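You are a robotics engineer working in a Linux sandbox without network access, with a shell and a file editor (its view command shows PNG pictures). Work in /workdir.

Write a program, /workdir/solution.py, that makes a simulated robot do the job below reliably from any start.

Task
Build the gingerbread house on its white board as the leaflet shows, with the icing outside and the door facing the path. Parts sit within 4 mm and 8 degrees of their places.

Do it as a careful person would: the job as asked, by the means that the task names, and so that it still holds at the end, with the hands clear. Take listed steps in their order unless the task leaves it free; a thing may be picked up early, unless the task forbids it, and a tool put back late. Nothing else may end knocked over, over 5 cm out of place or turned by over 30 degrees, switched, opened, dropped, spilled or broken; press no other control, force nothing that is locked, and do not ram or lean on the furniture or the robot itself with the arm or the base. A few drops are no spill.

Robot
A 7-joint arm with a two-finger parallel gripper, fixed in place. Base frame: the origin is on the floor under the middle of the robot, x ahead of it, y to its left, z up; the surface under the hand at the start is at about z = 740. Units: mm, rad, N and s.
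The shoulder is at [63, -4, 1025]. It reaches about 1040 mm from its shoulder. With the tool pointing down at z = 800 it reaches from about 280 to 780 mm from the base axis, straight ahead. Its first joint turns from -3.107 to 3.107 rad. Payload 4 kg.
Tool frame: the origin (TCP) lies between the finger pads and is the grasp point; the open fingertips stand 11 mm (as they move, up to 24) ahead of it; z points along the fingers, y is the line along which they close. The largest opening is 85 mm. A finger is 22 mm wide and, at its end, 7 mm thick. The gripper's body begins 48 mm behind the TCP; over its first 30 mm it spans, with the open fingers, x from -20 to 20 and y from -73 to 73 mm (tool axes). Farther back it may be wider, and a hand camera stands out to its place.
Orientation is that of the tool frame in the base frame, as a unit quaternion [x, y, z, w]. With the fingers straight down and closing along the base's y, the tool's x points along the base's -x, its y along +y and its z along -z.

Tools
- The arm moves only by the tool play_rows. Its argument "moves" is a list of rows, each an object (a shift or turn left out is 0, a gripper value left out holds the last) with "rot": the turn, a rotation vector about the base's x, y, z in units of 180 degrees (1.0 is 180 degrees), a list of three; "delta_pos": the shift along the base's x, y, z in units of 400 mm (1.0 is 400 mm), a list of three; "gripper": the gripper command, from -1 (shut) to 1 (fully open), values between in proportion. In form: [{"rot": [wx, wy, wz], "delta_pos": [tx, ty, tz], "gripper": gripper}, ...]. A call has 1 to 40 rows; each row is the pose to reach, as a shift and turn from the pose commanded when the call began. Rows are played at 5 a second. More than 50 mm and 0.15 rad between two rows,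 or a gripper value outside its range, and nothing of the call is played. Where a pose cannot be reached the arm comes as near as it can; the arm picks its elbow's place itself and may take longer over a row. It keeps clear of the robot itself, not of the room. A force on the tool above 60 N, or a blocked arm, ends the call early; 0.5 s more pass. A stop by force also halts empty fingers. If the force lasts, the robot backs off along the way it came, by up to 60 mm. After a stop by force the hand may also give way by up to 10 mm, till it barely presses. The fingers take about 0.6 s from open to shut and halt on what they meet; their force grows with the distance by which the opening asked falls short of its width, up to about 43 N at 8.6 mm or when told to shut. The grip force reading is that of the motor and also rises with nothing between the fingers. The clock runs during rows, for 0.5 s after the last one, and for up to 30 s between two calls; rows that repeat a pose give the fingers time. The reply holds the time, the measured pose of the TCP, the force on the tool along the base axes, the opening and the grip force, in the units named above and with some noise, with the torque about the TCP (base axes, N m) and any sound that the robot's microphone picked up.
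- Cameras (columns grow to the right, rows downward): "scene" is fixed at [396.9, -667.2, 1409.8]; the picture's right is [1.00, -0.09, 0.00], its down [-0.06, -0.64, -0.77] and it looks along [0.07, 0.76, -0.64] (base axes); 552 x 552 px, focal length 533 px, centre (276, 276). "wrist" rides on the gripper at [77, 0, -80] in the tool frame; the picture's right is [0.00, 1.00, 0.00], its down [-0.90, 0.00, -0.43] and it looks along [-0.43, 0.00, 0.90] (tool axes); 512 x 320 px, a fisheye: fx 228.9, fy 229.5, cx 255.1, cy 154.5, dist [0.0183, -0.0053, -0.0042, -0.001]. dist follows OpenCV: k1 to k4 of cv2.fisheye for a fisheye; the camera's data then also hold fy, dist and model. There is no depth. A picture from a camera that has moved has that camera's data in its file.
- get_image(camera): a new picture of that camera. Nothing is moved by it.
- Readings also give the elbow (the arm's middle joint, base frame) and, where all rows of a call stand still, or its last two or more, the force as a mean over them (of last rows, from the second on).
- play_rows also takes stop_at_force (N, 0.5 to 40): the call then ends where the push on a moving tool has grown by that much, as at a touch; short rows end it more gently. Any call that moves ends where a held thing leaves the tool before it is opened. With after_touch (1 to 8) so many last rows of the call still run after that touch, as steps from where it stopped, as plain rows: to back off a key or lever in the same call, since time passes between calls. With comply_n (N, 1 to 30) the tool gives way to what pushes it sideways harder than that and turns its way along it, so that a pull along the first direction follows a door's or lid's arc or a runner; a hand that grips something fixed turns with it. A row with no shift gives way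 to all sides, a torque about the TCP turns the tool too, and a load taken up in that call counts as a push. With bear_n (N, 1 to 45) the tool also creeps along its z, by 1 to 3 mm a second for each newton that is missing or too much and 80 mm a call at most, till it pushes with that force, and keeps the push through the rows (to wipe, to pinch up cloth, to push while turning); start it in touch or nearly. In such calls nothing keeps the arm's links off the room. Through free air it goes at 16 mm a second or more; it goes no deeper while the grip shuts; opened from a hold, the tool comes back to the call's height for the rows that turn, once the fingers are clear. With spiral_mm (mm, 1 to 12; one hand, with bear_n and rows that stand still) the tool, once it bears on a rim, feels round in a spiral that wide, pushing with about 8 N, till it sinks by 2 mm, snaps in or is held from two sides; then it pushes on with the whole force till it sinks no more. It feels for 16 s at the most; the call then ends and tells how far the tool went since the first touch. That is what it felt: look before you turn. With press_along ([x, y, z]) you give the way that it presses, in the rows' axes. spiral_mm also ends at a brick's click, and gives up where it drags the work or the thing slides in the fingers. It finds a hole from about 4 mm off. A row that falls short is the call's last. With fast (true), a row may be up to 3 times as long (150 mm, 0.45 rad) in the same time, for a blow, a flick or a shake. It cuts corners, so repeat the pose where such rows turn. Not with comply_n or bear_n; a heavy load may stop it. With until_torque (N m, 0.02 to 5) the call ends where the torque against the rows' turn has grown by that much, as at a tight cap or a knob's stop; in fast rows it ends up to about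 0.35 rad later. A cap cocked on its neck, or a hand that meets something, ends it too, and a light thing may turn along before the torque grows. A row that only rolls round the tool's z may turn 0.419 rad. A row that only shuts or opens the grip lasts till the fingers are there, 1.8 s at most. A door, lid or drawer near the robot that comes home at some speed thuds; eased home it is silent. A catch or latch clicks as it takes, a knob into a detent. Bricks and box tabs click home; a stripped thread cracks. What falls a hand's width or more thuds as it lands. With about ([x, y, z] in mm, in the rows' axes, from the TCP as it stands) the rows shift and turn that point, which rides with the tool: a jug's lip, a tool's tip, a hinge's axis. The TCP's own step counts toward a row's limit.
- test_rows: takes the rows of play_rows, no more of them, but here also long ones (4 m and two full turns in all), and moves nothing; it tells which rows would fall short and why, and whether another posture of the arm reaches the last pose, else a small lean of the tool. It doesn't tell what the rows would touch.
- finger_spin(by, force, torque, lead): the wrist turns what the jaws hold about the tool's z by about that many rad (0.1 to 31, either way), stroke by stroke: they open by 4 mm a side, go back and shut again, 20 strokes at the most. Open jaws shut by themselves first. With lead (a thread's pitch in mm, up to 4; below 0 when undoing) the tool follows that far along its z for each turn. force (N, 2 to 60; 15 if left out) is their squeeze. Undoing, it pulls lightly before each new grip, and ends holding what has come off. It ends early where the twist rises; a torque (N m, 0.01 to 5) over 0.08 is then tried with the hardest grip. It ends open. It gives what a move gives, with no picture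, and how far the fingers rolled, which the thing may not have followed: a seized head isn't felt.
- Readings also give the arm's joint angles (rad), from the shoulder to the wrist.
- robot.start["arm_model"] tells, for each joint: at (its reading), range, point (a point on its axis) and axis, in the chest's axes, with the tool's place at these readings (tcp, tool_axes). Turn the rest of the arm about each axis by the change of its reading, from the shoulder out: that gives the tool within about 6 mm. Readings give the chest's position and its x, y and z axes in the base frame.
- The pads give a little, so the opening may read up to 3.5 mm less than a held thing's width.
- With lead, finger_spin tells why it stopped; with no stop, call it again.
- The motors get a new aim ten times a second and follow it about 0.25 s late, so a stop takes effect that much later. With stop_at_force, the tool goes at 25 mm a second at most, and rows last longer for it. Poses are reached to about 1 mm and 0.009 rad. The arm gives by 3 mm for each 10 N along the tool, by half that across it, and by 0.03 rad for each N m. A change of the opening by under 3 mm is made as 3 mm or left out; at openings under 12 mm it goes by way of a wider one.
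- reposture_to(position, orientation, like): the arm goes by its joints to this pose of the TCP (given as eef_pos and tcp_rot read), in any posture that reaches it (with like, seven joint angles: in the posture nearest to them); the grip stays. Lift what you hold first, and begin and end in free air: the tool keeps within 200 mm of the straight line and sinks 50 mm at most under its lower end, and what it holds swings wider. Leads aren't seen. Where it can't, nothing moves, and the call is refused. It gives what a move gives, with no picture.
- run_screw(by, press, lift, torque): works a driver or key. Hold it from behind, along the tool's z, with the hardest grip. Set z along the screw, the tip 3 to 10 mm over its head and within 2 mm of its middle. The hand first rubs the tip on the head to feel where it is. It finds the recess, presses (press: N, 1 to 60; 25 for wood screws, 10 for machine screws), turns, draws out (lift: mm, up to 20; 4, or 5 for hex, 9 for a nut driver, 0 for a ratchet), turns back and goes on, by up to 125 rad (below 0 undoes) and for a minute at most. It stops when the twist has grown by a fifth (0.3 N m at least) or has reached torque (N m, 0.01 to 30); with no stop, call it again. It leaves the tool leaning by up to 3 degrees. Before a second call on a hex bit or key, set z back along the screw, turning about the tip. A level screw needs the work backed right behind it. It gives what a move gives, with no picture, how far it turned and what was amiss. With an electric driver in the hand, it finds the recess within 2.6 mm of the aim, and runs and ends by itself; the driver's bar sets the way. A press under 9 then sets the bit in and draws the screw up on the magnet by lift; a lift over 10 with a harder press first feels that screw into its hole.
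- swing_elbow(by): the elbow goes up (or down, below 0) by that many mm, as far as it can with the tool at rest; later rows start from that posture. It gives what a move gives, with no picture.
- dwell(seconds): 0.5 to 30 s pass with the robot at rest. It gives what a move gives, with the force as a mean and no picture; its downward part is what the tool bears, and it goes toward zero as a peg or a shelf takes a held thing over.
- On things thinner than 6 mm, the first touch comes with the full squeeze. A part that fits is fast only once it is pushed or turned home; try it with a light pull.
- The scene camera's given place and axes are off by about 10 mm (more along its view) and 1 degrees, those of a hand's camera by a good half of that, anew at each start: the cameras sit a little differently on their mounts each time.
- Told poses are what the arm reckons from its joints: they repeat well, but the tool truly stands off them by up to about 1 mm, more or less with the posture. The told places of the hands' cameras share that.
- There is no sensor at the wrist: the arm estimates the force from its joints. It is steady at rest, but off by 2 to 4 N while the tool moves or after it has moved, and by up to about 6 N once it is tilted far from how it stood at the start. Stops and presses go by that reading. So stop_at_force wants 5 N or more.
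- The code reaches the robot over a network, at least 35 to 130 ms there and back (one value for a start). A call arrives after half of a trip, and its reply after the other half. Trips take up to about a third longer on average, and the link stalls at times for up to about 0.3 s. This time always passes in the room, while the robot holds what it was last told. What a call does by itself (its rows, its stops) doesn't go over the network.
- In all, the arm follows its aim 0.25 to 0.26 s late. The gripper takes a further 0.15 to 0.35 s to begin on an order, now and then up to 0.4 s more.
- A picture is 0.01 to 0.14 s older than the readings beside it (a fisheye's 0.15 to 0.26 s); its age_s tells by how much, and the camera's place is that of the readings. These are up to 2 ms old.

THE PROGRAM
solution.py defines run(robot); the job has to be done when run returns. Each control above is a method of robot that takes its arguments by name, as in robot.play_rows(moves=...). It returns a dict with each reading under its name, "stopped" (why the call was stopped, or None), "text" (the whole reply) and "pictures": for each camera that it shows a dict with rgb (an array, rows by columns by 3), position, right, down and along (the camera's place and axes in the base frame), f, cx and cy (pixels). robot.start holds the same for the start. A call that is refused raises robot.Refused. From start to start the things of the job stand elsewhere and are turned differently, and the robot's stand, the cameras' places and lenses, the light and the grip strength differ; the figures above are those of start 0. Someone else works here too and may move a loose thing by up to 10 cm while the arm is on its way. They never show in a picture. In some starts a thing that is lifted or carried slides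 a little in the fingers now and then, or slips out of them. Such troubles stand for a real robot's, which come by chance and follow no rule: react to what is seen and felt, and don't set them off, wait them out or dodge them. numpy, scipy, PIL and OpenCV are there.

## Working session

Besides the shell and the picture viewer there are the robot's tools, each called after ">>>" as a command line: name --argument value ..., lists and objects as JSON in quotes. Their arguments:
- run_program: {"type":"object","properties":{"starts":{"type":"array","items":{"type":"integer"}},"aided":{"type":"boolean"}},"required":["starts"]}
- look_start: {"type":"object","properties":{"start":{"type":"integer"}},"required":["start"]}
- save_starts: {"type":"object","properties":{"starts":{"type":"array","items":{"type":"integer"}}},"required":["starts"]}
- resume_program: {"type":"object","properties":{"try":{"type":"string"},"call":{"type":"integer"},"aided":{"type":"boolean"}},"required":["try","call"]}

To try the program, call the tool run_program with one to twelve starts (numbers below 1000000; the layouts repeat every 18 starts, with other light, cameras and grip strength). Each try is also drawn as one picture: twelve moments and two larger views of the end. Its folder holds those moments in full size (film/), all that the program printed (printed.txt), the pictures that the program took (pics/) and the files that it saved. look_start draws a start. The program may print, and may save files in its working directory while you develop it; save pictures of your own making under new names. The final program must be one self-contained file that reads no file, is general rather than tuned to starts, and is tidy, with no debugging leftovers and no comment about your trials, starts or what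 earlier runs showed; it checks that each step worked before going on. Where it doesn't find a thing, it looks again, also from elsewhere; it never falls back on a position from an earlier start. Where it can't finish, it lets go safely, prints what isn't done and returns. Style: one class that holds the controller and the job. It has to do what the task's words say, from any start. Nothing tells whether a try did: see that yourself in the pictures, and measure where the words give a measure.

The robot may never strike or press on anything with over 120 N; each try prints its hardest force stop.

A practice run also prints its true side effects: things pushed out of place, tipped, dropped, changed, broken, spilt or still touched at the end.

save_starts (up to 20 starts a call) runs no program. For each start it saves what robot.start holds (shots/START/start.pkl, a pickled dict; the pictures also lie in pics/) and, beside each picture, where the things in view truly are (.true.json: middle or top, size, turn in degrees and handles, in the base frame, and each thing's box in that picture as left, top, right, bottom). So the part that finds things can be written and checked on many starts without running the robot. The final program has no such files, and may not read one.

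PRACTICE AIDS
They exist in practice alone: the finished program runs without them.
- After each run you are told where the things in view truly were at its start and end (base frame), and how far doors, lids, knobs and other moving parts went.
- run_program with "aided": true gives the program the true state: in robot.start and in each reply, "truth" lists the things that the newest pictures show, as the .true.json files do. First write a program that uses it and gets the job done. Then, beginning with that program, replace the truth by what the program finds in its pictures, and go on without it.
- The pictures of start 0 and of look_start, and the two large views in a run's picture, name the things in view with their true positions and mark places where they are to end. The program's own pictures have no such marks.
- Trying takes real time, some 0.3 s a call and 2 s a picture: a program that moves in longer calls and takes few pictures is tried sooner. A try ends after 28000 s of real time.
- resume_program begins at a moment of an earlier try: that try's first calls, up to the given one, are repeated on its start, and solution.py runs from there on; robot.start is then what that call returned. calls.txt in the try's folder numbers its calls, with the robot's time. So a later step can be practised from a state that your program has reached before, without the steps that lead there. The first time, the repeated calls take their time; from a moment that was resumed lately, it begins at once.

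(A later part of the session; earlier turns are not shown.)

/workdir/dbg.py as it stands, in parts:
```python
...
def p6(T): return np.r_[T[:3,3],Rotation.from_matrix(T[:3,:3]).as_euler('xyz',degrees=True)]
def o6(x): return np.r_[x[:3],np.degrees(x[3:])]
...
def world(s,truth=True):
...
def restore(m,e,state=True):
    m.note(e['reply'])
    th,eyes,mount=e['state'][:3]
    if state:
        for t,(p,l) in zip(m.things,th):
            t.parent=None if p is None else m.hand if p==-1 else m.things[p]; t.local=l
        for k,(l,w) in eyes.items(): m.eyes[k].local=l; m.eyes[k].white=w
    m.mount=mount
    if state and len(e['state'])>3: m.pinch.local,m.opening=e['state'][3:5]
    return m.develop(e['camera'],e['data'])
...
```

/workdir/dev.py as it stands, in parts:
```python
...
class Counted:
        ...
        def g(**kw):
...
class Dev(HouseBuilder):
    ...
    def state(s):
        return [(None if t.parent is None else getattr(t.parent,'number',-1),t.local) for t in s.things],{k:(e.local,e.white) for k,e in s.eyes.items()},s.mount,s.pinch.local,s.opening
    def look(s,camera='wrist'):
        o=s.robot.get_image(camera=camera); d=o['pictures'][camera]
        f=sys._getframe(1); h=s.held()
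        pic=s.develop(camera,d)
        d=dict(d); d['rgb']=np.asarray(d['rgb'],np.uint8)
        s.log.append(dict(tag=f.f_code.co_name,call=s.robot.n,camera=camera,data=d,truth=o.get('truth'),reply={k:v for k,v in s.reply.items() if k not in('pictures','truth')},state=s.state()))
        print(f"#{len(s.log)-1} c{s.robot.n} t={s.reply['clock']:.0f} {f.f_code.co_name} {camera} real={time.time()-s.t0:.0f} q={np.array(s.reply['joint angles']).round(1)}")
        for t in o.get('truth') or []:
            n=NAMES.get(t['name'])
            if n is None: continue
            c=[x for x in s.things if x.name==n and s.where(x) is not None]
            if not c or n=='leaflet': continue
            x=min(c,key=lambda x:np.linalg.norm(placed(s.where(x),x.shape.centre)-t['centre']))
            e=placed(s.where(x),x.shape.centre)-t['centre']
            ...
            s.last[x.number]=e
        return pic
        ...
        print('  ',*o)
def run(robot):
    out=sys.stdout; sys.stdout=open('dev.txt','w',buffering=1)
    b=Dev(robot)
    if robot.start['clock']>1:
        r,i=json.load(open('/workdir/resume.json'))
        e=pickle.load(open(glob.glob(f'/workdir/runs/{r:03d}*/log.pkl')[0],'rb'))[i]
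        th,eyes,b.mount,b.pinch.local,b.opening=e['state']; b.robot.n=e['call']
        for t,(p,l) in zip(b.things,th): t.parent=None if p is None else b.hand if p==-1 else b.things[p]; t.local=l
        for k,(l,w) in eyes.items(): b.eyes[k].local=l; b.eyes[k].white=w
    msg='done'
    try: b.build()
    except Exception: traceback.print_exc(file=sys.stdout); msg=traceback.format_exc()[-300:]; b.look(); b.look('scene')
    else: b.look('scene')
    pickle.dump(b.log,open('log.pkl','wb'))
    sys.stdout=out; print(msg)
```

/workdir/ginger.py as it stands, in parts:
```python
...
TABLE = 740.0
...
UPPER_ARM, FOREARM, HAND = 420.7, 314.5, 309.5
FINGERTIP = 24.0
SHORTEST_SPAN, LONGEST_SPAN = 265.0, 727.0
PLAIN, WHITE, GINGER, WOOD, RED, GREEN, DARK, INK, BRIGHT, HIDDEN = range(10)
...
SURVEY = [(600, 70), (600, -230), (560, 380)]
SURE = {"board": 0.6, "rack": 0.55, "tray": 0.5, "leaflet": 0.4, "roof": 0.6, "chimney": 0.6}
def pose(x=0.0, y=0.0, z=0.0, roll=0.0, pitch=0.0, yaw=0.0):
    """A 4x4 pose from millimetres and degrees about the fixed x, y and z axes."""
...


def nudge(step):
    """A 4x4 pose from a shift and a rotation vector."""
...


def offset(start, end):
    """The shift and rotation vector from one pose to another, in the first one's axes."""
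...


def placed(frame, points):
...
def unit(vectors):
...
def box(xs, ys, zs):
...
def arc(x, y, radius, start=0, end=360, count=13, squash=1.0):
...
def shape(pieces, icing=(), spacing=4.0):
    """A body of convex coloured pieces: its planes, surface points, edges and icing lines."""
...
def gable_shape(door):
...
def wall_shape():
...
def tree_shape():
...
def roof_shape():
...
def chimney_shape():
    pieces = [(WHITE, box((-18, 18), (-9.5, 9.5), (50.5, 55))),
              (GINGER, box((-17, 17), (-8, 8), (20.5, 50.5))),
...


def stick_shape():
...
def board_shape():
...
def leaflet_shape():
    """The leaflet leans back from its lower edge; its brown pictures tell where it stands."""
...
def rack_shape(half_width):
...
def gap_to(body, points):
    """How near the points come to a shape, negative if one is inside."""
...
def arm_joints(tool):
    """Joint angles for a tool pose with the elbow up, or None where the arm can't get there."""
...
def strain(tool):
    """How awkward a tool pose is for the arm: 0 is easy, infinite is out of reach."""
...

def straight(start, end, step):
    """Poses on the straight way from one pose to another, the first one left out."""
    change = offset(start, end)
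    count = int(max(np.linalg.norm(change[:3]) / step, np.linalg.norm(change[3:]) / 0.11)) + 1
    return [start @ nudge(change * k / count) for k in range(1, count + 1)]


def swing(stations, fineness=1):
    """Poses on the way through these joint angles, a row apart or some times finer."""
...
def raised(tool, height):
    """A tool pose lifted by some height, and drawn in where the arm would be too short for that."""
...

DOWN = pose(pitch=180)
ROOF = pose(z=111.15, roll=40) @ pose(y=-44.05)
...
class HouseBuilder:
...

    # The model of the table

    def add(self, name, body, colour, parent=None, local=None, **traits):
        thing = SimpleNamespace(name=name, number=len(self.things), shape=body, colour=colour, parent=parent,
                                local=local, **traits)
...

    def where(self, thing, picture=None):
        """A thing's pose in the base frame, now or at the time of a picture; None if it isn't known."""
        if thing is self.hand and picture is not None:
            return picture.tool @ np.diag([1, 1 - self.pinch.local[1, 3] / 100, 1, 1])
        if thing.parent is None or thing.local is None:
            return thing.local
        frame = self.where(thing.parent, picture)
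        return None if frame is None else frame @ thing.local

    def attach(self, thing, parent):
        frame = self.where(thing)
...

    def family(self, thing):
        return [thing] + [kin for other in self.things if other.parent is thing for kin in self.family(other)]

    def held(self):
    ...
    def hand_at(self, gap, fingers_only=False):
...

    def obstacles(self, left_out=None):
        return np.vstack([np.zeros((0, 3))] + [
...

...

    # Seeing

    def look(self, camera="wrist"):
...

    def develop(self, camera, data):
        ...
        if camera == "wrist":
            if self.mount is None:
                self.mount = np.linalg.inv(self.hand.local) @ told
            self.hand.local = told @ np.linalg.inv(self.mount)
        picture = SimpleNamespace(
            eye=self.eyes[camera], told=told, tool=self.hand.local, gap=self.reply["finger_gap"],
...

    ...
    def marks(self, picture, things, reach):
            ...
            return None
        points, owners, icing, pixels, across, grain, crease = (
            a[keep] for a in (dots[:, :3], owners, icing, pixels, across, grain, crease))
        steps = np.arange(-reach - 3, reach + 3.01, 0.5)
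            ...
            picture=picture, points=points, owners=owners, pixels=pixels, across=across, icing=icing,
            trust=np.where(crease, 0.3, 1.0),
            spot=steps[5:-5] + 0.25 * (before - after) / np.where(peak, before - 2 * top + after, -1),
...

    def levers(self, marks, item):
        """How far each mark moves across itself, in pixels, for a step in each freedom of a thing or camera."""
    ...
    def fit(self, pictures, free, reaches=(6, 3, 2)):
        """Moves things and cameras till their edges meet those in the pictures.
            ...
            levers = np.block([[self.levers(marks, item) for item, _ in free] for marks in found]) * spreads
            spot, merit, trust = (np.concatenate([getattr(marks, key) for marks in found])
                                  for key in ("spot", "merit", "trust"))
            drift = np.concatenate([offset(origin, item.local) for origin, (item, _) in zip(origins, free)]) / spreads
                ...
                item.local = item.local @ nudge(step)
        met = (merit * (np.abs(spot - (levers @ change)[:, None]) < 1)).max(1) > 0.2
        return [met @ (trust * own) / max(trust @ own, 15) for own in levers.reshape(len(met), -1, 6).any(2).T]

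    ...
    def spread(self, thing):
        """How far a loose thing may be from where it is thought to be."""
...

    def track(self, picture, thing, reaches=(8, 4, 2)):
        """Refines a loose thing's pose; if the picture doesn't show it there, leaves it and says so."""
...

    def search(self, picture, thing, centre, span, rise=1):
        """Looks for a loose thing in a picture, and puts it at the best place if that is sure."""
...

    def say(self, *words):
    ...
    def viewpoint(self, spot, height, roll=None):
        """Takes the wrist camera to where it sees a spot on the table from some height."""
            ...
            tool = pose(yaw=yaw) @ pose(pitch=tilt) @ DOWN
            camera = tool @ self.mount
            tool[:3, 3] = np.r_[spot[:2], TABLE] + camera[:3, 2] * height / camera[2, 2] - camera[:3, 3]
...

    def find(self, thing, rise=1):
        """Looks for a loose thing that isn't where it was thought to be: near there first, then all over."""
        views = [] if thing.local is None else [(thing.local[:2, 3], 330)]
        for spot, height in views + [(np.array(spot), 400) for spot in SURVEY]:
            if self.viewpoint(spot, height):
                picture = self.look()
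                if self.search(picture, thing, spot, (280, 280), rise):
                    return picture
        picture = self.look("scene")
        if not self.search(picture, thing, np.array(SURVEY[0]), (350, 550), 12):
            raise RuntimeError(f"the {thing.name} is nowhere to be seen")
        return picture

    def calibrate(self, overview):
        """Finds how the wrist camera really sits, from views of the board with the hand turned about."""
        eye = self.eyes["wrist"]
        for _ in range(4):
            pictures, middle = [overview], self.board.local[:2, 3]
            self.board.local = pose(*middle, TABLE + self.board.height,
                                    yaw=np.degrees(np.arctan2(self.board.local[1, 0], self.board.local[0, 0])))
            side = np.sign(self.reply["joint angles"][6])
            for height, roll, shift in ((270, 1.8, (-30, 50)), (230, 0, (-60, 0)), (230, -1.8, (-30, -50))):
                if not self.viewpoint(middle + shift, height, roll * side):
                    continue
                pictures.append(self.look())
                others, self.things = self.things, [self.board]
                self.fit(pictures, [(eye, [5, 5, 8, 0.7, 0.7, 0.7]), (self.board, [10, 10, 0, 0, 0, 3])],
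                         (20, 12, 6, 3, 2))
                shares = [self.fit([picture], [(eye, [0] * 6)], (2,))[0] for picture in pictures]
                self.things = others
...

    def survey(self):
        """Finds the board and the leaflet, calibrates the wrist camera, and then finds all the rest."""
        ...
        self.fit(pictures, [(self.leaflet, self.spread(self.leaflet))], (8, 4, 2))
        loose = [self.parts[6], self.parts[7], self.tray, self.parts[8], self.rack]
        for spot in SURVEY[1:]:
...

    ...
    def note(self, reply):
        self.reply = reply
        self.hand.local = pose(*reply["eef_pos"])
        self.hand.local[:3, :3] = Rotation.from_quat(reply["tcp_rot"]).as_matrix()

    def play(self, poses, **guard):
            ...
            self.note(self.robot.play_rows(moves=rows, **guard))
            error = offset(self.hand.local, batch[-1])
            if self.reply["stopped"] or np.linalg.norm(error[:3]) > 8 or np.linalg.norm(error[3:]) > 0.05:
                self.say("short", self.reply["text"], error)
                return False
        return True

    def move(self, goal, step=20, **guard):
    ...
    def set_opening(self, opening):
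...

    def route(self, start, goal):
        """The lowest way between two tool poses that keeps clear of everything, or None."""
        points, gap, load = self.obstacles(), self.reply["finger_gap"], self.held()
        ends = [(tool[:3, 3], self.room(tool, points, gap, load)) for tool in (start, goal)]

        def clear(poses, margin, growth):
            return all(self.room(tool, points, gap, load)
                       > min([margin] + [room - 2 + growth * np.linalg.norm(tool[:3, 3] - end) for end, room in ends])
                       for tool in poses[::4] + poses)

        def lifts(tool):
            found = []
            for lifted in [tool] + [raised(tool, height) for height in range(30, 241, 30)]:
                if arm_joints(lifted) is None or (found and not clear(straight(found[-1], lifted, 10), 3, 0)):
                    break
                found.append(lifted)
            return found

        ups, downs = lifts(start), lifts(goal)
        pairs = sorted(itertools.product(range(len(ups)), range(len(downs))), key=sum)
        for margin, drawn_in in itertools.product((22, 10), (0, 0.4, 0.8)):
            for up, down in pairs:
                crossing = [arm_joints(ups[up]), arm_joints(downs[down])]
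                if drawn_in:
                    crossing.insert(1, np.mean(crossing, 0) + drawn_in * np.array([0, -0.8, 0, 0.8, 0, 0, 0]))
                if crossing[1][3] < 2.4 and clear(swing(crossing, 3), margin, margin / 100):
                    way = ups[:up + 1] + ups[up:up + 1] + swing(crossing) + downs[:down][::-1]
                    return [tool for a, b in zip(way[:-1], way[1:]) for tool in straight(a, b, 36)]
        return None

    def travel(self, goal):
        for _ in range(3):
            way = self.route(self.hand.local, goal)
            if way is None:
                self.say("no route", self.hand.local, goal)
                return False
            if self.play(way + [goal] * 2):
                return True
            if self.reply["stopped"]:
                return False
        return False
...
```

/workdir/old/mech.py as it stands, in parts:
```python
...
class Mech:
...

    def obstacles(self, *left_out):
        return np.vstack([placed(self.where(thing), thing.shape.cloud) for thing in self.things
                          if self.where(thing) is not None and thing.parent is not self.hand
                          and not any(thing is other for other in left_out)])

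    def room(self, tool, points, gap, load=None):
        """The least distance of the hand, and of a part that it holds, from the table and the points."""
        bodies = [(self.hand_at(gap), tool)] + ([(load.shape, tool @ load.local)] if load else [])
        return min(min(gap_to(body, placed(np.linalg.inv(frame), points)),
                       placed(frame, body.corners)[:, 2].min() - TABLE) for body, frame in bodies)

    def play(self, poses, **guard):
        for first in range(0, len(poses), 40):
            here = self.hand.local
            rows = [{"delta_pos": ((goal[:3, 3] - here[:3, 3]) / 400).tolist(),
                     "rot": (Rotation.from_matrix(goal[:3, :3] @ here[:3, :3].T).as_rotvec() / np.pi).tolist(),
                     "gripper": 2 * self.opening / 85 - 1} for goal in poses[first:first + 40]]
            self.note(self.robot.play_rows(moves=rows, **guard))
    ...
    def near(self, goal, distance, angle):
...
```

```bash
cd /workdir && python - <<'E'
s=open('ginger.py').read()
def rep(a,b,n=1):
    global s
    assert s.count(a)==n,(s.count(a),a)
    s=s.replace(a,b)
def between(a,b,new):
    global s
    i=s.index(a); j=s.index(b,i) if b else len(s)
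    s=s[:i]+new+s[j:]
rep('''    pieces = [(WHITE, box((-18, 18), (-9.5, 9.5), (50.5, 55))),''','''    pieces = [(WHITE, box((-17.6, 17.6), (-9.1, 9.1), (50.7, 54.6))),''')
between('DOWN = pose(pitch=180)','    # The model of the table','''def near(first, second, distance, angle):
    change = offset(first, second)
    return np.linalg.norm(change[:3]) < distance and np.linalg.norm(change[3:]) < np.radians(angle)


DOWN = pose(pitch=180)
CAMERA = pose(77, 0, -80, roll=-25.48, yaw=90)
ROOF = pose(z=111.15, roll=40) @ pose(y=-44.05)

# The leaflet's steps: the part, its places on the board, and the side step that keeps it off its neighbours.
STEPS = [("window gable", [pose(0, 71.3, yaw=180)], 0),
         ("wall", [pose(51.4, 17.7, yaw=90), pose(-51.4, 17.7, yaw=-90)], 5),
         ("door gable", [pose(0, -35.4)], 6),
         ("roof", [pose(0, 18, yaw=90) @ ROOF, pose(0, 18, yaw=-90) @ ROOF], 0),
         ("chimney", [pose(0, 18, 94.7)], 0),
         ("tree", [pose(98.6, -54.7), pose(-98.6, -54.7)], 0),
         ("stick", [pose(35.9, -79.7, -10), pose(-35.9, -79.7, -10)], 0)]

# How each kind of part is handled, in mm and degrees.
# pivots: grasp points (x, z, price); yaws: ways of gripping; turns: ways of sitting in its place;
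# gap, grip: the opening before and while it is held; depth: of the fingertips beyond the grasp point;
# foot: how deep it goes in; hover: how high the hand waits over it; spare: how far it may slide in the fingers;
# play, slack: spreads of its pose in a slot and in the fingers; upsets: wrong poses that it can rest in.
PLATE = dict(yaws=(0, 180), turns=(0,), width=7, gap=26, grip=0, depth=12, foot=10, hover=45, spare=12,
             play=[0.4, 0.4, 0.2, 0.8, 0.2, 0.3], slack=[0.7, 0.3, 0.3, 0.3, 0.5, 0.3],
             upsets=[pose(roll=6), pose(roll=-6)])
KINDS = {
    "window gable": dict(PLATE, pivots=[(0, 90, 0)]),
    "door gable": dict(PLATE, pivots=[(0, 90, 0)]),
    "wall": dict(PLATE, gap=22, hover=40,
                 pivots=[(0, 50, 0), (0, 59, 10), (22, 57, 14), (-22, 57, 14), (33, 57, 20), (-33, 57, 20)]),
    "tree": dict(PLATE, pivots=[(0, 46, 0)]),
    "roof": dict(pivots=[(0, 19.5, 0)], yaws=range(0, 360, 30), turns=(0,), width=18.4, gap=44, grip=13.5, depth=10,
                 foot=12, hover=35, spare=4, play=[0.8, 0.8, 0.5, 1, 0.5, 0.5], slack=[1.5, 1.5, 1.5, 3, 3, 4],
                 upsets=[pose(z=6)]),
    "chimney": dict(pivots=[(0, 48, 0)], yaws=(0, 90, 180, 270), turns=(0, 180), width=19, gap=44, grip=0, depth=10,
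                    foot=24, hover=35, spare=6, play=[1, 1.5, 0.5, 2, 2, 3], slack=[1, 0.5, 0.3, 1, 1, 1],
                    upsets=[pose(z=9), pose(z=18)]),
    "stick": dict(pivots=[(0, 61.5, 0)], yaws=range(0, 360, 30), turns=range(0, 360, 30), width=17, gap=40, grip=13,
                  depth=9, foot=10, hover=35, spare=4, play=[0.4, 0.4, 0.2, 1.5, 1.5, 0],
                  slack=[0.4, 0.4, 0.3, 0.4, 0.4, 0],
                  upsets=[pose(roll=6.5, yaw=yaw) @ pose(yaw=-yaw) for yaw in range(0, 360, 60)])}


class HouseBuilder:
    """Keeps a model of the table up to date from pictures, and moves the parts to their places."""

    def __init__(self, robot):
        self.robot = robot
        self.hand = SimpleNamespace(name="hand", parent=None, local=None)
        self.pinch = SimpleNamespace(name="pinch", number=None, local=np.eye(4))
        self.eyes = {name: SimpleNamespace(name=name, local=np.eye(4), white=None) for name in ("scene", "wrist")}
        self.bias, self.opening, self.hand_shapes, self.things = np.zeros(3), 85.0, {}, []
        self.note(robot.start)
        self.board = self.add("board", board_shape(), BRIGHT, height=20, shifted=False)
        self.rack = self.add("rack", rack_shape(85), WOOD, height=16, shifted=False)
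        self.tray = self.add("tray", rack_shape(90), WOOD, height=16, shifted=True)
        self.leaflet = self.add("leaflet", leaflet_shape(), WHITE, height=0)
        self.add("window gable", gable_shape(False), GINGER, self.rack, pose(0, 120))
        self.add("door gable", gable_shape(True), GINGER, self.rack, pose(0, 60))
        for y in (-60, 0):
            self.add("wall", wall_shape(), GINGER, self.rack, pose(0, y))
        for x in (-42, 42):
            self.add("tree", tree_shape(), GINGER, self.rack, pose(x, -120))
        self.roofs = [self.add("roof", roof_shape(), GINGER, height=16) for _ in range(2)]
        self.chimney = self.add("chimney", chimney_shape(), GINGER, height=0)
        for x in (-60, 60):
            self.add("stick", stick_shape(), RED, self.tray, pose(x, 125, -10))
        self.parts = [thing for thing in self.things if thing.name in KINDS]

''')
between('    def add(self, name, body','    def where(self','''    def add(self, name, body, colour, parent=None, seat=None, **traits):
        """A thing's pose is local to its parent. A part has a seat there, and an anchor from which it is fitted."""
        thing = SimpleNamespace(name=name, number=len(self.things), shape=body, colour=colour, parent=parent,
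                                local=seat, seat=seat, anchor=seat, **traits, **KINDS.get(name, {}))
        self.things.append(thing)
        return thing

''')
rep('''        if thing is self.hand and picture is not None:''','''        if thing is None:
            return np.eye(4)
        if thing is self.hand and picture is not None:''')
rep('''        if thing.parent is None or thing.local is None:
            return thing.local
        frame = self.where(thing.parent, picture)
        return None if frame is None else frame @ thing.local
''','''        frame = self.where(thing.parent, picture)
        return None if frame is None or thing.local is None else frame @ thing.local
''')
between('    def attach(self','    def family(self','''    def settle(self, part, holder, seat):
        """Notes that a part rests at a seat of a holder, or of the table."""
        if holder is not self.board and part.name in ("roof", "chimney"):
            holder, seat = None, self.where(holder) @ seat
        part.parent, part.local, part.seat, part.anchor = holder, seat, seat, seat

    def misplaced(self, part):
        change = offset(part.seat, part.anchor)
        return change[2] > 3.5 or np.linalg.norm(change[3:5]) > np.radians(3)

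''')
between('    def obstacles(self','    # Seeing','''    def obstacles(self, *left_out):
        return np.vstack([np.zeros((0, 3))] + [
            placed(self.where(thing), thing.shape.cloud) for thing in self.things
            if self.where(thing) is not None and thing.parent is not self.hand and thing not in left_out])

    def bodies(self, tool, gap, load):
        return [(self.hand_at(gap), tool)] + ([(load.shape, tool @ load.local)] if load else [])

    def underside(self, tool, gap, load):
        return min(placed(frame, body.corners)[:, 2].min() for body, frame in self.bodies(tool, gap, load))

    def room(self, tool, points, gap, load=None):
        """The least distance of the hand, and of a part that it holds, from the table and the points."""
        return min(self.underside(tool, gap, load) - TABLE,
                   *(gap_to(body, placed(np.linalg.inv(frame), points)) for body, frame in self.bodies(tool, gap, load)))

''')
rep('''            if self.mount is None:
                self.mount = np.linalg.inv(self.hand.local) @ told
            self.hand.local = told @ np.linalg.inv(self.mount)
''','''            tool = told @ np.linalg.inv(CAMERA)
            self.bias += 0.4 * (tool - self.hand.local)[:3, 3]
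            self.hand.local = tool
''')
rep('tool @ self.mount','tool @ CAMERA')
rep('''        points, owners, icing, pixels, across, grain, crease = (
            a[keep] for a in (dots[:, :3], owners, icing, pixels, across, grain, crease))''','''        faint = (colour[1:3] == WHITE).any(0) & np.isin(colour[1:3], (WHITE, PLAIN, BRIGHT)).all(0)
        points, owners, icing, pixels, across, grain, crease, faint = (
            a[keep] for a in (dots[:, :3], owners, icing, pixels, across, grain, crease, faint))''')
rep('''            trust=np.where(crease, 0.3, 1.0),''','''            trust=np.where(crease | faint, 0.3, 1.0), leeway=np.maximum(1, 0.6 / grain),''')
rep('''            spot, merit, trust = (np.concatenate([getattr(marks, key) for marks in found])
                                  for key in ("spot", "merit", "trust"))''','''            spot, merit, trust, leeway = (np.concatenate([getattr(marks, key) for marks in found])
                                          for key in ("spot", "merit", "trust", "leeway"))''')
rep('''(levers @ change)[:, None]) < 1)).max(1) > 0.2''','''(levers @ change)[:, None]) < leeway[:, None])).max(1) > 0.2''')
between('    def track(self','    def search(self','''    def support(self, picture, part, motion):
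        """The share of a part's marks that the picture bears out, of those that would show a motion of it."""
        marks = self.marks(picture, [part], 2)
        if marks is None:
            return np.nan
        weight = marks.trust * np.minimum((self.levers(marks, part) @ motion / 3) ** 2, 1)
        met = (marks.merit * np.exp(-0.5 * (marks.spot / marks.leeway[:, None] / 0.8) ** 2)).max(1)
        return met @ weight / (weight.sum() + 0.5) if weight.sum() > 1 else np.nan

    def choose(self, picture, part, others, free, motion):
        """Fits a part from its anchor, or from one of some other poses if the picture clearly speaks for that."""
        trials, before = [], [item.local for item, _ in free]
        for start in [part.anchor] + others:
            for (item, _), local in zip(free, before):
                item.local = start if item is part else local
            self.fit([picture], free, (7, 4, 2) if part.name == "roof" else (4, 2))
            trials.append((np.nan_to_num(self.support(picture, part, motion)), [item.local for item, _ in free]))
            if trials[0][0] > 0.55:
                break
        best = max(trials, key=lambda trial: trial[0])
        moved = best[0] > max(0.38, trials[0][0] + 0.16)
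        for (item, _), local in zip(free, (best if moved else trials[0])[1]):
            item.local = local
        self.say("choose", part, [trial[0] for trial in trials], moved, offset(part.anchor, part.local))
        if moved:
            part.anchor = part.local

    def review(self, picture, part):
        """Finds how a part stands in its seat: it may lean, or not be right down."""
        others = [part.seat @ upset for upset in [np.eye(4)] + part.upsets]
        self.choose(picture, part, others, [(part, part.play)], offset(np.eye(4), part.upsets[0]))

    def present(self, picture, part):
        self.review(picture, part)
        share, likeness = self.fit([picture], [(part, [0] * 6)], (2,))[0], self.likeness(picture, part)
        self.say("present", part, share, likeness, offset(part.seat, part.local))
        part.local = part.anchor
        return share + likeness > 1

    def track(self, picture, thing, reaches=(8, 4, 2)):
        """Refines the pose of a loose thing and its parts; if the picture doesn't show it there, says so."""
        family = self.family(thing)
        before = [(kin.local, kin.anchor) for kin in family]
        share = self.fit([picture], [(thing, self.spread(thing))], reaches)[0]
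        for part in family[1:] if share > 0.3 else []:
            anchor = part.anchor
            if self.support(picture, part, offset(np.eye(4), part.upsets[0])) < 0.35:
                self.review(picture, part)
            part.local = part.anchor
            if part.anchor is not anchor:
                share = self.fit([picture], [(thing, self.spread(thing))], (4, 2))[0]
        likeness = self.likeness(picture, thing)
        self.say("track", thing, share, likeness, offset(before[0][0], thing.local))
        if share > SURE[thing.name] and likeness > 0.4:
            return True
        for kin, poses in zip(family, before):
            kin.local, kin.anchor = poses
        return False

    def check_hold(self, picture, part):
        """Finds how a part lies in the fingers, in which it may have slid; tells whether it is still there."""
        if self.reply["finger_gap"] < part.width - 3.3:
            self.say("dropped", part)
            part.parent = part.local = None
            return False
        fall = -picture.tool[2, :3] * [1, 0, 1]
        slides = [pose(*unit(fall) * length) @ part.anchor for length in (3, 6, 9, 12, 16, 20, 24, 28)]
        self.pinch.local = pose(y=0.33 * max(self.reply["gripper_force"], 0) ** (2 / 3))
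        self.choose(picture, part, slides, [(part, part.slack), (self.pinch, [0, 1, 0, 0, 0, 0])],
                    offset(part.anchor, slides[1]))
        return True

    def check(self, loose):
        """Takes a picture; tells whether a held part is still held, and a loose thing still in its place."""
        self.picture, part = self.look(), self.held()
        return ((part is None or self.check_hold(self.picture, part))
                and (loose is None or self.track(self.picture, loose)))

''')
between('    def find(self','    def calibrate(self','''    def find(self, thing, rise=1):
        """Looks for a loose thing that isn't where it was thought to be: near there first, then all over."""
        stack = [other for other in self.roofs + [self.tray] if other.parent is None and other.local is not None]
        views = [] if thing.local is None else [(thing.local[:2, 3], 330)]
        for spot, height in views + [(np.array(spot), 400) for spot in SURVEY]:
            if self.viewpoint(spot, height):
                picture = self.look()
                group = [other for other in stack if other is thing or not self.track(picture, other)]
                if thing in self.search_all(picture, group if thing in stack else [thing], spot, rise):
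                    return picture
                if thing.local is not None and self.track(picture, thing):
                    return picture
        picture = self.look("scene")
        if not self.search(picture, thing, np.array(SURVEY[0]), (350, 550), 12):
            raise RuntimeError(f"the {thing.name} is nowhere to be seen")
        return picture

    def search_all(self, picture, things, spot, rise):
        """Looks for things that may have been moved together, and returns those that were found."""
        before = [thing.local for thing in things]
        for thing in things:
            thing.local = None
        found = [thing for thing in things if self.search(picture, thing, spot, (280, 280), rise)]
        for thing, local in zip(things, before):
            if thing.local is None:
                thing.local = local
        return found

''')
rep('loose = [self.parts[6], self.parts[7], self.tray, self.parts[8], self.rack]','loose = self.roofs + [self.tray, self.chimney, self.rack]')
rep('self.hand.local = pose(*reply["eef_pos"])','self.hand.local = pose(*reply["eef_pos"] + self.bias)')
rep('''            error = offset(self.hand.local, batch[-1])
            if self.reply["stopped"] or np.linalg.norm(error[:3]) > 8 or np.linalg.norm(error[3:]) > 0.05:
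                self.say("short", self.reply["text"], error)
''','''            if self.reply["stopped"] or not near(self.hand.local, batch[-1], 8, 3):
                self.say("short", self.reply["stopped"], self.reply["force"], offset(self.hand.local, batch[-1]))
''')
between('    def route(self',None,'''    def route(self, start, goal):
        """A clear way between two tool poses, high enough for things that get moved: across, and then down."""
        points, gap, load = self.obstacles(), self.reply["finger_gap"], self.held()
        ends = [(tool[:3, 3], self.room(tool, points, gap, load)) for tool in (start, goal)]
        floor = self.obstacles(self.leaflet)[:, 2].max(initial=TABLE) + 10
        if np.linalg.norm((goal - start)[:2, 3]) < 60:
            floor = TABLE

        def clear(poses, margin, growth):
            return all(self.room(tool, points, gap, load)
                       > min([margin] + [room - 2 + growth * np.linalg.norm(tool[:3, 3] - end) for end, room in ends])
                       for tool in poses[::4] + poses)

        def lifts(tool):
            found = []
            for lifted in [tool] + [raised(tool, height) for height in range(30, 241, 30)]:
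                if arm_joints(lifted) is None or (found and not clear(straight(found[-1], lifted, 10), 3, 0)):
                    break
                found.append(lifted)
            return [(30 * k + 4 * max(floor - self.underside(lifted, gap, load), 0), found[:k + 1])
                    for k, lifted in enumerate(found)]

        pairs = sorted(itertools.product(lifts(start), lifts(goal)), key=lambda pair: pair[0][0] + pair[1][0])
        for margin, drawn_in in itertools.product((22, 10), (0, 0.4, 0.8)):
            for (_, up), (_, down) in pairs:
                crossing = [arm_joints(up[-1]), arm_joints(down[-1])]
                if drawn_in:
                    crossing.insert(1, np.mean(crossing, 0) + drawn_in * np.array([0, -0.8, 0, 0.8, 0, 0, 0]))
                if crossing[1][3] < 2.4 and clear(swing(crossing, 3), margin, margin / 100):
                    return [[tool for a, b in zip(leg[:-1], leg[1:]) for tool in straight(a, b, 36)]
                            for leg in (up + up[-1:] + swing(crossing), down[::-1])]
        return None

    def travel(self, goal, halt=False):
        """Goes to a tool pose, or with halt only as far as the last way down; tells whether it got there."""
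        for _ in range(3):
            legs = self.route(self.hand.local, goal)
            if legs is None:
                self.say("no route", self.hand.local, goal)
                return False
            way = legs[0] if halt else legs[0] + legs[1]
            if self.play(way + way[-1:] * 2):
                return True
            if self.reply["stopped"]:
                return False
        return False

    def approach(self, loose, aim):
        """Comes down to a pose beside a loose thing in stages, and follows the thing in a picture at each."""
        for stage in range(4):
            arrived = self.travel(aim(), halt=stage == 0)
            if not self.check(loose) or not arrived:
                return False
            if near(self.hand.local, aim(), 4, 4):
                return True
        return False

    # Planning

    def grasps(self, part):
        """Tool poses in the part's axes, each with its openings and a price for being awkward."""
        for (x, z, price), yaw, tilt in itertools.product(part.pivots, part.yaws, range(-60, 61, 10)):
            extra, price = 0, price + abs(tilt) * 0.5 + tilt ** 2 / 100
            if part.name == "roof":
                z = 9 + 11 * abs(np.sin(np.radians(tilt))) + part.depth * np.cos(np.radians(tilt))
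                price += 12 * abs(np.cos(np.radians(yaw))) + 15 * (abs(tilt) > 40)
            if part.name == "chimney" and yaw % 180:
                extra, price = 17, price + 15
            tool = pose(x, 0, z, yaw=yaw) @ pose(pitch=tilt) @ DOWN @ pose(z=part.depth - FINGERTIP)
            yield SimpleNamespace(tool=tool, gap=part.gap + extra, release=part.width + 11 + extra, price=price)

    def options(self, part, source, targets):
        """The grasps with which the arm can both take a part and set it at one of the targets, the easiest first."""
        found = []
        for grasp in self.grasps(part):
            price = grasp.price + max(strain(source @ pose(z=z) @ grasp.tool) for z in (0, part.hover)) / 2
            for number, target in enumerate(targets if np.isfinite(price) else []):
                total = price + max(strain(target @ pose(z=z) @ grasp.tool) for z in (0, part.foot + 25))
                if np.isfinite(total):
                    roll = arm_joints(target @ grasp.tool)[6] - arm_joints(source @ grasp.tool)[6]
                    found.append(SimpleNamespace(**dict(vars(grasp), price=total + 1.5 * abs(roll), target=number)))
        return sorted(found, key=lambda grasp: grasp.price)

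    def plan(self, part, targets):
        """The easiest such grasp that also keeps the hand off everything else, or None."""
        source, points = self.where(part), self.obstacles(part)
        for grasp in self.options(part, source, targets):
            if all(self.room(frame @ pose(z=z) @ grasp.tool, points, gap) > 5
                   for frame, gap in ((targets[grasp.target], grasp.release), (source, grasp.gap)) for z in (0, 20, 40)):
                return grasp
        return None

    def targets(self, part, place):
        return [self.board.local @ place @ pose(yaw=turn) for turn in part.turns]

    def easiest(self, parts, places):
        """The part and place to go on with, such that the other part of its kind has an easy way too."""
        prices = [[getattr(self.plan(part, self.targets(part, place)), "price", 500) for place in places]
                  for part in parts]
        order = min(itertools.permutations(range(len(parts))),
                    key=lambda order: sum(prices[i][j] for i, j in enumerate(order)))
        first = min(range(len(parts)), key=lambda i: prices[i][order[i]])
        return parts[first], places[order[first]]

    def shifts(self, holder, part, place):
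        """Poses of a holder, a little way off and clear of the other things, that bring a part within reach."""
        before, others, found = holder.local, self.obstacles(*self.family(holder)), []
        margin = min(8, gap_to(holder.shape, placed(np.linalg.inv(before), others)) - 1)
        for heading, length, turn in itertools.product(range(90, 271, 30), (20, 40), range(-20, 21, 10)):
            holder.local = pose(*pose(yaw=heading)[:2, 0] * length) @ before @ pose(yaw=turn)
            if all(gap_to(holder.shape, placed(np.linalg.inv(frame), others)) > margin
                   for frame in straight(before, holder.local, 15)):
                for grasp in self.options(part, self.where(part), self.targets(part, place))[:1]:
                    found.append((grasp.price + abs(turn) / 2 + length / 5, holder.local))
        holder.local = before
        return [goal for _, goal in sorted(found, key=lambda entry: entry[0])]

    # Handling

    def reach(self, part, grasp):
        """Brings the open fingers round a part; if it wasn't where it was thought to be, finds it anew."""
        self.set_opening(grasp.gap)
        loose = part.parent or part
        if self.approach(loose, lambda: self.where(part) @ pose(z=part.hover) @ grasp.tool):
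            if part.parent:
                self.review(self.picture, part)
            tool = self.where(part) @ grasp.tool
            above = self.where(part) @ pose(z=part.hover) @ grasp.tool
            if self.move(above) and self.move(tool, 5, stop_at_force=8) and self.check(loose):
                if near(tool, self.where(part) @ grasp.tool, 3, 4):
                    return True
            self.move(above, 8)
        self.find(loose)
        return False

    def grip(self, part, grasp):
        """Closes the fingers on a part and sets it straight in its seat; tells whether it is in them."""
        if not self.reach(part, grasp):
            return False
        if part.name == "roof":
            self.set_opening(23)
            frame, self.opening = self.where(part), part.grip
            self.play([frame @ pose(z=1.2 * k) @ grasp.tool for k in range(2, 8)])
            part.local = part.local @ pose(z=offset(frame, self.hand.local @ np.linalg.inv(grasp.tool))[2] - 2)
        self.set_opening(part.grip)
        if part.parent and self.misplaced(part):
            self.move(self.where(part.parent) @ part.seat @ grasp.tool, 1.5, stop_at_force=15)
            part.local = part.seat
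        pads = pose(z=FINGERTIP - part.depth)
        error = offset(grasp.tool @ pads, np.linalg.inv(self.where(part)) @ self.hand.local @ pads)
        self.say("gripped", part, self.reply["finger_gap"], self.reply["gripper_force"], error)
        error *= [1, 0, 1, 1, 1, 1] if part.name in ("roof", "stick") else [1, 0, 1, 0, 1, 0]
        part.parent = self.hand
        part.local = part.anchor = pads @ np.linalg.inv(grasp.tool @ pads @ nudge(error))
        return self.reply["finger_gap"] > part.width - 3.3 or self.check(None)

    def take(self, part, grasp, origin):
        """Lifts a part clear of its origin; one that slides too far in the fingers is set down again."""
        if not self.grip(part, grasp):
            return False
        if part.name == "roof" and self.check(None):
            part.anchor = part.local
        source = self.where(origin[0]) @ origin[1]
        self.move(pose(*source[:3, 2] * LIFT) @ self.hand.local, 8)
        if part.parent is not self.hand or not self.check(None):
            return False
        if part.name == "roof":
            part.anchor = part.local
        if offset(source, self.where(part))[2] > LIFT - part.spare:
            return True
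        if self.sink(part, *origin) or self.put(part, grasp, *origin):
            self.release(part, grasp, *origin)
        return False

    def over(self, part, holder, seat, height, aside=0):
        """The tool pose that has the held part some height short of a seat."""
        return self.where(holder) @ pose(y=-aside) @ seat @ pose(z=height) @ np.linalg.inv(part.local)

    def sink(self, part, holder, seat):
        """Lowers a held part into a seat, and stirs it if it catches on the rim; tells whether it is home."""
        def short():
            return offset(self.where(holder) @ seat, self.where(part))[2]

        for radius in (1, 1.8, None):
            self.move(self.over(part, holder, seat, -1), 1.5, stop_at_force=9)
            if short() > 2.5:
                self.check(holder)
            if part.parent is not self.hand:
                return False
            self.say("sunk", part, offset(self.where(holder) @ seat, self.where(part)), self.reply["force"])
            if short() < 2.5 or short() > part.foot + 2 or radius is None:
                return short() < 2.5
            circle = arc(0, 0, radius, 0, 720, 17, squash=0.7)
            self.play([self.over(part, holder, seat @ pose(x, y), short() - 1 - 0.1 * k)
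                       for k, (x, y) in enumerate(circle)], stop_at_force=16)

    def put(self, part, grasp, holder, seat, aside=0):
        """Brings a held part home into a seat; tells whether it is there."""
        for _ in range(4):
            if not self.approach(holder, lambda: self.over(part, holder, seat, part.foot + 25, aside)):
                if part.parent is not self.hand or holder is None:
                    return False
                self.find(holder)
                continue
            if holder is self.board and any(self.misplaced(other) for other in self.family(holder)[1:]
                                            if part.name in ("wall", "door gable", "roof")):
                return False
            self.move(self.over(part, holder, seat, part.foot + 25), 1.5)
            if self.move(self.over(part, holder, seat, part.foot + 4), 4, stop_at_force=8) and self.check(holder):
                self.say("entry", part, offset(self.where(holder) @ seat, self.where(part)))
                self.move(self.over(part, holder, seat, part.foot + 3), 1.5)
                if self.sink(part, holder, seat):
                    return True
            if part.parent is not self.hand:
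                return False
            self.move(self.over(part, holder, seat, part.foot + 25), 8)
        return False

    def release(self, part, grasp, holder, seat):
        """Lets go of a part in its seat, backs off and looks whether it has stayed there."""
        self.settle(part, holder, seat)
        self.set_opening(grasp.release)
        self.move(pose(*self.where(part)[:3, 2] * part.hover) @ self.hand.local, 10)
        if not (self.check(part.parent or part) and (part.parent is None or self.present(self.picture, part))):
            self.recover(part, [(holder, seat)])

    def recover(self, part, seats):
        """Looks for a part that has left the fingers: in these seats, and then on the table."""
        self.set_opening(max(self.opening, part.gap))
        for holder, seat in seats:
            if holder is not self.board and part.name in ("roof", "chimney"):
                self.settle(part, holder, seat)
                self.find(part)
                return
            self.settle(part, holder, seat)
            if not (self.viewpoint(self.where(part)[:2, 3], 280) and self.check(holder)):
                self.picture = self.find(holder)
            if self.present(self.picture, part):
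                return
        part.parent = part.local = None
        raise RuntimeError(f"the {part.name} has fallen")

    def shift(self, holder, part, place):
        """Slides a holder a little, by a part that stands in it, to bring a part or its place within reach."""
        handles = [other for other in self.family(holder)[1:] if other.name in ("wall", "door gable", "window gable")]
        for goal in self.shifts(holder, part, place) if handles and not holder.shifted else []:
            plans = [(self.plan(handle, [goal @ handle.seat]), handle) for handle in handles]
            plans = sorted((entry for entry in plans if entry[0]), key=lambda entry: entry[0].price)
            for grasp, handle in plans[:1]:
                self.say("shift", holder, holder.local, goal, handle, grasp.price)
                if self.grip(handle, grasp):
                    way = straight(self.hand.local, goal @ np.linalg.inv(holder.local) @ self.hand.local, 2.5, 1)
                    self.play(way + way[-1:], stop_at_force=25)
                    holder.local, holder.shifted = self.where(handle) @ np.linalg.inv(handle.seat), True
                    self.release(handle, grasp, holder, handle.seat)
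                return True
        return False

    # The job

    def install(self, part, place, aside):
        """One try at taking a part to its place; if that fails, the part is left where it came from."""
        grasp = self.plan(part, self.targets(part, place))
        if grasp is None:
            if not any(self.shift(holder, part, place) for holder in (part.parent, self.board) if holder):
                raise RuntimeError(f"the arm can't take the {part.name} to its place")
            return
        self.say("plan", part, grasp.price, grasp.tool)
        origin = (part.parent, part.seat) if part.parent else (None, part.local)
        if part.name == "roof":
            origin = self.tray, np.linalg.inv(self.tray.local) @ part.local
        seats = [origin]
        if self.take(part, grasp, origin):
            seats.insert(0, (self.board, place @ pose(yaw=part.turns[grasp.target])))
            for (holder, seat), side_step in zip(seats, (aside, 0)):
                if part.parent is self.hand and self.put(part, grasp, holder, seat, side_step):
                    self.release(part, grasp, holder, seat)
        if part.parent is self.hand:
            raise RuntimeError(f"the {part.name} goes neither into its place nor back")
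        if part.local is None:
            self.recover(part, seats)

    def straighten(self):
        """Sets right the parts on the board that lean or aren't right down."""
        for _ in range(3):
            for part in self.family(self.board)[1:]:
                grasp = self.misplaced(part) and self.plan(part, [self.board.local @ part.seat])
                if grasp:
                    self.say("straighten", part, offset(part.seat, part.anchor), grasp.price)
                    if self.grip(part, grasp):
                        self.release(part, grasp, self.board, part.seat)
                    elif part.local is None:
                        self.recover(part, [(self.board, part.seat)])

    def carry_out(self, name, places, aside):
        """Does one step of the leaflet."""
        for _ in range(6 * len(places)):
            self.straighten()
            kind = [part for part in self.parts if part.name == name]
            taken = [part.seat[:3, 3] for part in kind if part.parent is self.board]
            free = [place for place in places if not any(np.allclose(place[:3, 3], spot) for spot in taken)]
            if not free:
                return
            self.install(*self.easiest([part for part in kind if part.parent is not self.board], free), aside)
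        raise RuntimeError(f"the {name} doesn't get to its place")

    def inspect(self):
        """Looks the house over from above, sets right what isn't, and ends with the hand clear of it."""
        for _ in range(3):
            if not (self.viewpoint(placed(self.board.local, np.array([0, -30, 0])), 300) and self.check(self.board)):
                self.find(self.board)
            if not any(self.misplaced(part) for part in self.parts):
                return
            self.straighten()
        self.move(raised(self.hand.local, 80))

    def let_go(self):
        """Sets a held part down on whatever is under it, and takes the hand up."""
        part = self.held()
        if part:
            self.move(pose(z=TABLE - self.underside(self.hand.local, part.gap, part)) @ self.hand.local, 5,
                      stop_at_force=6)
            self.set_opening(part.gap + 17)
            part.parent = part.local = None
        self.move(raised(self.hand.local, max(1000 - self.hand.local[2, 3], 30)), 15, stop_at_force=15)

    def build(self):
        try:
            if self.rack.local is None:
                self.survey()
            for step in STEPS:
                self.carry_out(*step)
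            self.inspect()
        except (RuntimeError, self.robot.Refused) as reason:
            print(f"Stopped: {reason}.")
            self.let_go()
        left = [part.name for part in self.parts if part.parent is not self.board or self.misplaced(part)]
        print("Not done: " + ", ".join(left) + "." if left else "The house is built.")


def run(robot):
    HouseBuilder(robot).build()
''')
rep('''def straight(start, end, step):
    """Poses on the straight way from one pose to another, the first one left out."""
    change = offset(start, end)
    count = int(max(np.linalg.norm(change[:3]) / step, np.linalg.norm(change[3:]) / 0.11)) + 1''','''def straight(start, end, step, turn=6.3):
    """Poses on the straight way from one pose to another, some mm or degrees apart, the first one left out."""
    change = offset(start, end)
    count = int(max(np.linalg.norm(change[:3]) / step, np.degrees(np.linalg.norm(change[3:])) / turn)) + 1''')
rep('FINGERTIP = 24.0\n','FINGERTIP, LIFT = 24.0, 28.0\n')
rep('self.bias, self.opening, self.hand_shapes, self.things = np.zeros(3), 85.0, {}, []','self.bias, self.opening, self.picture, self.hand_shapes, self.things = np.zeros(3), 85.0, None, {}, []')
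open('ginger.py','w').write(s)

d=open('dev.py').read()
d=d.replace('''for k,e in s.eyes.items()},s.mount,s.pinch.local,s.opening''','''for k,e in s.eyes.items()},s.bias.copy(),s.pinch.local,s.opening,[(t.seat,t.anchor) for t in s.things]''')
d=d.replace("f=sys._getframe(1); h=s.held()","f=sys._getframe(1); h=s.held()\n        while f.f_code.co_name=='check': f=f.f_back")
i=d.index('def run(robot)')
d=d[:i]+'''def run(robot):
    out=sys.stdout; sys.stdout=open('dev.txt','w',buffering=1)
    b=Dev(robot)
    if robot.start['clock']>1:
        r,i=json.load(open('/workdir/resume.json'))
        e=pickle.load(open(f'/workdir/runs/{r}/log.pkl','rb'))[i]
        th,eyes,b.bias,b.pinch.local,b.opening,more=e['state']; b.robot.n=e['call']
        for t,(p,l),(t.seat,t.anchor) in zip(b.things,th,more): t.parent=None if p is None else b.hand if p==-1 else b.things[p]; t.local=l
        for k,(l,w) in eyes.items(): b.eyes[k].local=l; b.eyes[k].white=w
    try: b.build()
    except Exception: traceback.print_exc(file=sys.stdout); b.look()
    b.look('scene')
    pickle.dump(b.log,open('log.pkl','wb'))
    sys.stdout.flush(); sys.stdout=out
    print(*[l for l in open('dev.txt').read().split('\\n') if l[:1] not in '# '][-3:])
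'''
open('dev.py','w').write(d)
d=open('dbg.py').read()
d=d.replace("    m.mount=mount\n","    if state and len(e['state'])>5:\n        m.bias=mount.copy()\n        for t,(t.seat,t.anchor) in zip(m.things,e['state'][5]): pass\n    elif state:\n        for t in m.things: t.seat=t.anchor=t.local\n")
open('dbg.py','w').write(d)
E
cat > plantest.py <<'E'
from dbg import *
import time
for s in (map(int,sys.argv[1:]) if len(sys.argv)>1 else range(18)):
    m=world(s); out=[]; t0=time.time()
    for name,places,_ in STEPS:
        parts=[p for p in m.parts if p.name==name]; places=list(places)
        while parts:
            p,pl=m.easiest(parts,places); g=m.plan(p,m.targets(p,pl))
            if g is None and p.parent is m.rack:
                goals=m.shifts(m.rack,p,pl)
                if goals:
                    hs=[getattr(m.plan(h,[goals[0]@h.seat]),'price',-1) for h in m.family(m.rack)[1:] if h.name!='tree']
                    out.append(f'SHIFT{o6(offset(m.rack.local,goals[0]))[[0,1,5]].round()}{np.round(hs)}'); m.rack.local=goals[0]; g=m.plan(p,m.targets(p,pl))
            out.append(f'{name[:4]}{g.price if g else 500:.0f}')
            parts.remove(p); places=[x for x in places if x is not pl]; m.settle(p,m.board,pl)
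    print(s,' '.join(out),f'{time.time()-t0:.0f}s')
E
python plantest.py 5 8 12 16 17 0
```

```text
5 SHIFT[ 11. -38. -20.][-1. 47. 11. -1.] wind25 wall3 wall28 door15 roof12 roof47 chim12 tree6 tree13 stic1 stic7 4s
8 wind18 wall2 wall29 door10 roof1 roof4 chim11 tree4 tree4 stic19 stic500 8s
12 SHIFT[ 16. -37. -20.][-1. 18.  1. -1.] wind13 wall1 wall57 door6 roof9 roof61 chim16 tree2 tree21 stic10 stic23 6s
16 SHIFT[ 14. -38. -10.][-1. 11.  0. -1.] wind16 wall3 wall27 door1 roof12 roof40 chim36 tree1 tree1 stic4 stic14 3s
17 SHIFT[  0. -40. -20.][-1. 17. 15. -1.] wind14 wall7 wall28 door5 roof2 roof21 chim9 tree1 tree1 stic1 stic6 4s
0 wind9 wall3 wall28 door4 roof10 roof27 chim7 tree4 tree5 stic0 stic0 3s
```

```bash
cd /workdir && cat > t21.py <<'E'
from dbg import *
m=world(8)
for name,places,_ in STEPS[:-1]:
    for p,pl in zip([p for p in m.parts if p.name==name],places): m.settle(p,m.board,pl)
print(p6(m.board.local),p6(m.leaflet.local))
for p in m.parts[-2:]:
  for pl in STEPS[-1][1]:
    T=m.targets(p,pl); src=m.where(p); pts=m.obstacles(p); O=m.options(p,src,T); print(p6(src),p6(T[0]),len(O))
    R=[]
    for g in O:
        rs=min(m.room(src@pose(z=z)@g.tool,pts,g.gap) for z in (0,20,40))
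        if rs<5: continue
        R.append((min(m.room(T[g.target]@pose(z=z)@g.tool,pts,g.release) for z in (0,20,40)),g.price,p6(g.tool)[4],p6(T[g.target]@g.tool)[5]))
    print(np.array(sorted(R,reverse=True)[:4]))
E
python t21.py
```

```text
Traceback (most recent call last):
  File "/workdir/t21.py", line 5, in <module>
    print(p6(m.board.local),p6(m.leaflet.local))
                            ~~^^^^^^^^^^^^^^^^^
  File "/workdir/dbg.py", line 6, in p6
    def p6(T): return np.r_[T[:3,3],Rotation.from_matrix(T[:3,:3]).as_euler('xyz',degrees=True)]
                            ~^^^^^^
TypeError: 'NoneType' object is not subscriptable
```

```bash
cd /workdir && sed -i 's/,p6(m.leaflet.local))/)/' t21.py && python t21.py
```

```text
[617.  65. 760.   0.   0.  82.]
[ 754.43 -191.19  746.      0.      0.    -82.  ] [700.92  89.46 750.     0.     0.    82.  ] 394
[[13.33 29.76 10.   -8.  ]
 [13.33 27.9  10.   -8.  ]
 [13.33 33.66 10.   -8.  ]
 [13.33 31.74 10.   -8.  ]]
[ 754.43 -191.19  746.      0.      0.    -82.  ] [690.93  18.36 750.     0.     0.    82.  ] 414
[[13.46 18.8  10.   -8.  ]
 [13.46 20.97 10.   -8.  ]
 [13.46 24.56 10.   -8.  ]
 [13.46 22.94 10.   -8.  ]]
[ 771.13 -310.02  746.      0.      0.    -82.  ] [700.92  89.46 750.     0.     0.    82.  ] 224
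[[ -9.02  43.31 -30.   -98.  ]
 [ -9.02  49.67  30.    82.  ]
 [ -9.02  49.67 -30.   -98.  ]
 [ -9.02  46.33  30.    82.  ]]
[ 771.13 -310.02  746.      0.      0.    -82.  ] [690.93  18.36 750.     0.     0.    82.  ] 237
[[ -0.66  42.86 -30.   112.  ]
 [ -0.66  50.57 -30.   112.  ]
 [ -0.66  49.38  30.   -68.  ]
 [ -0.66  49.38 -30.   112.  ]]
```

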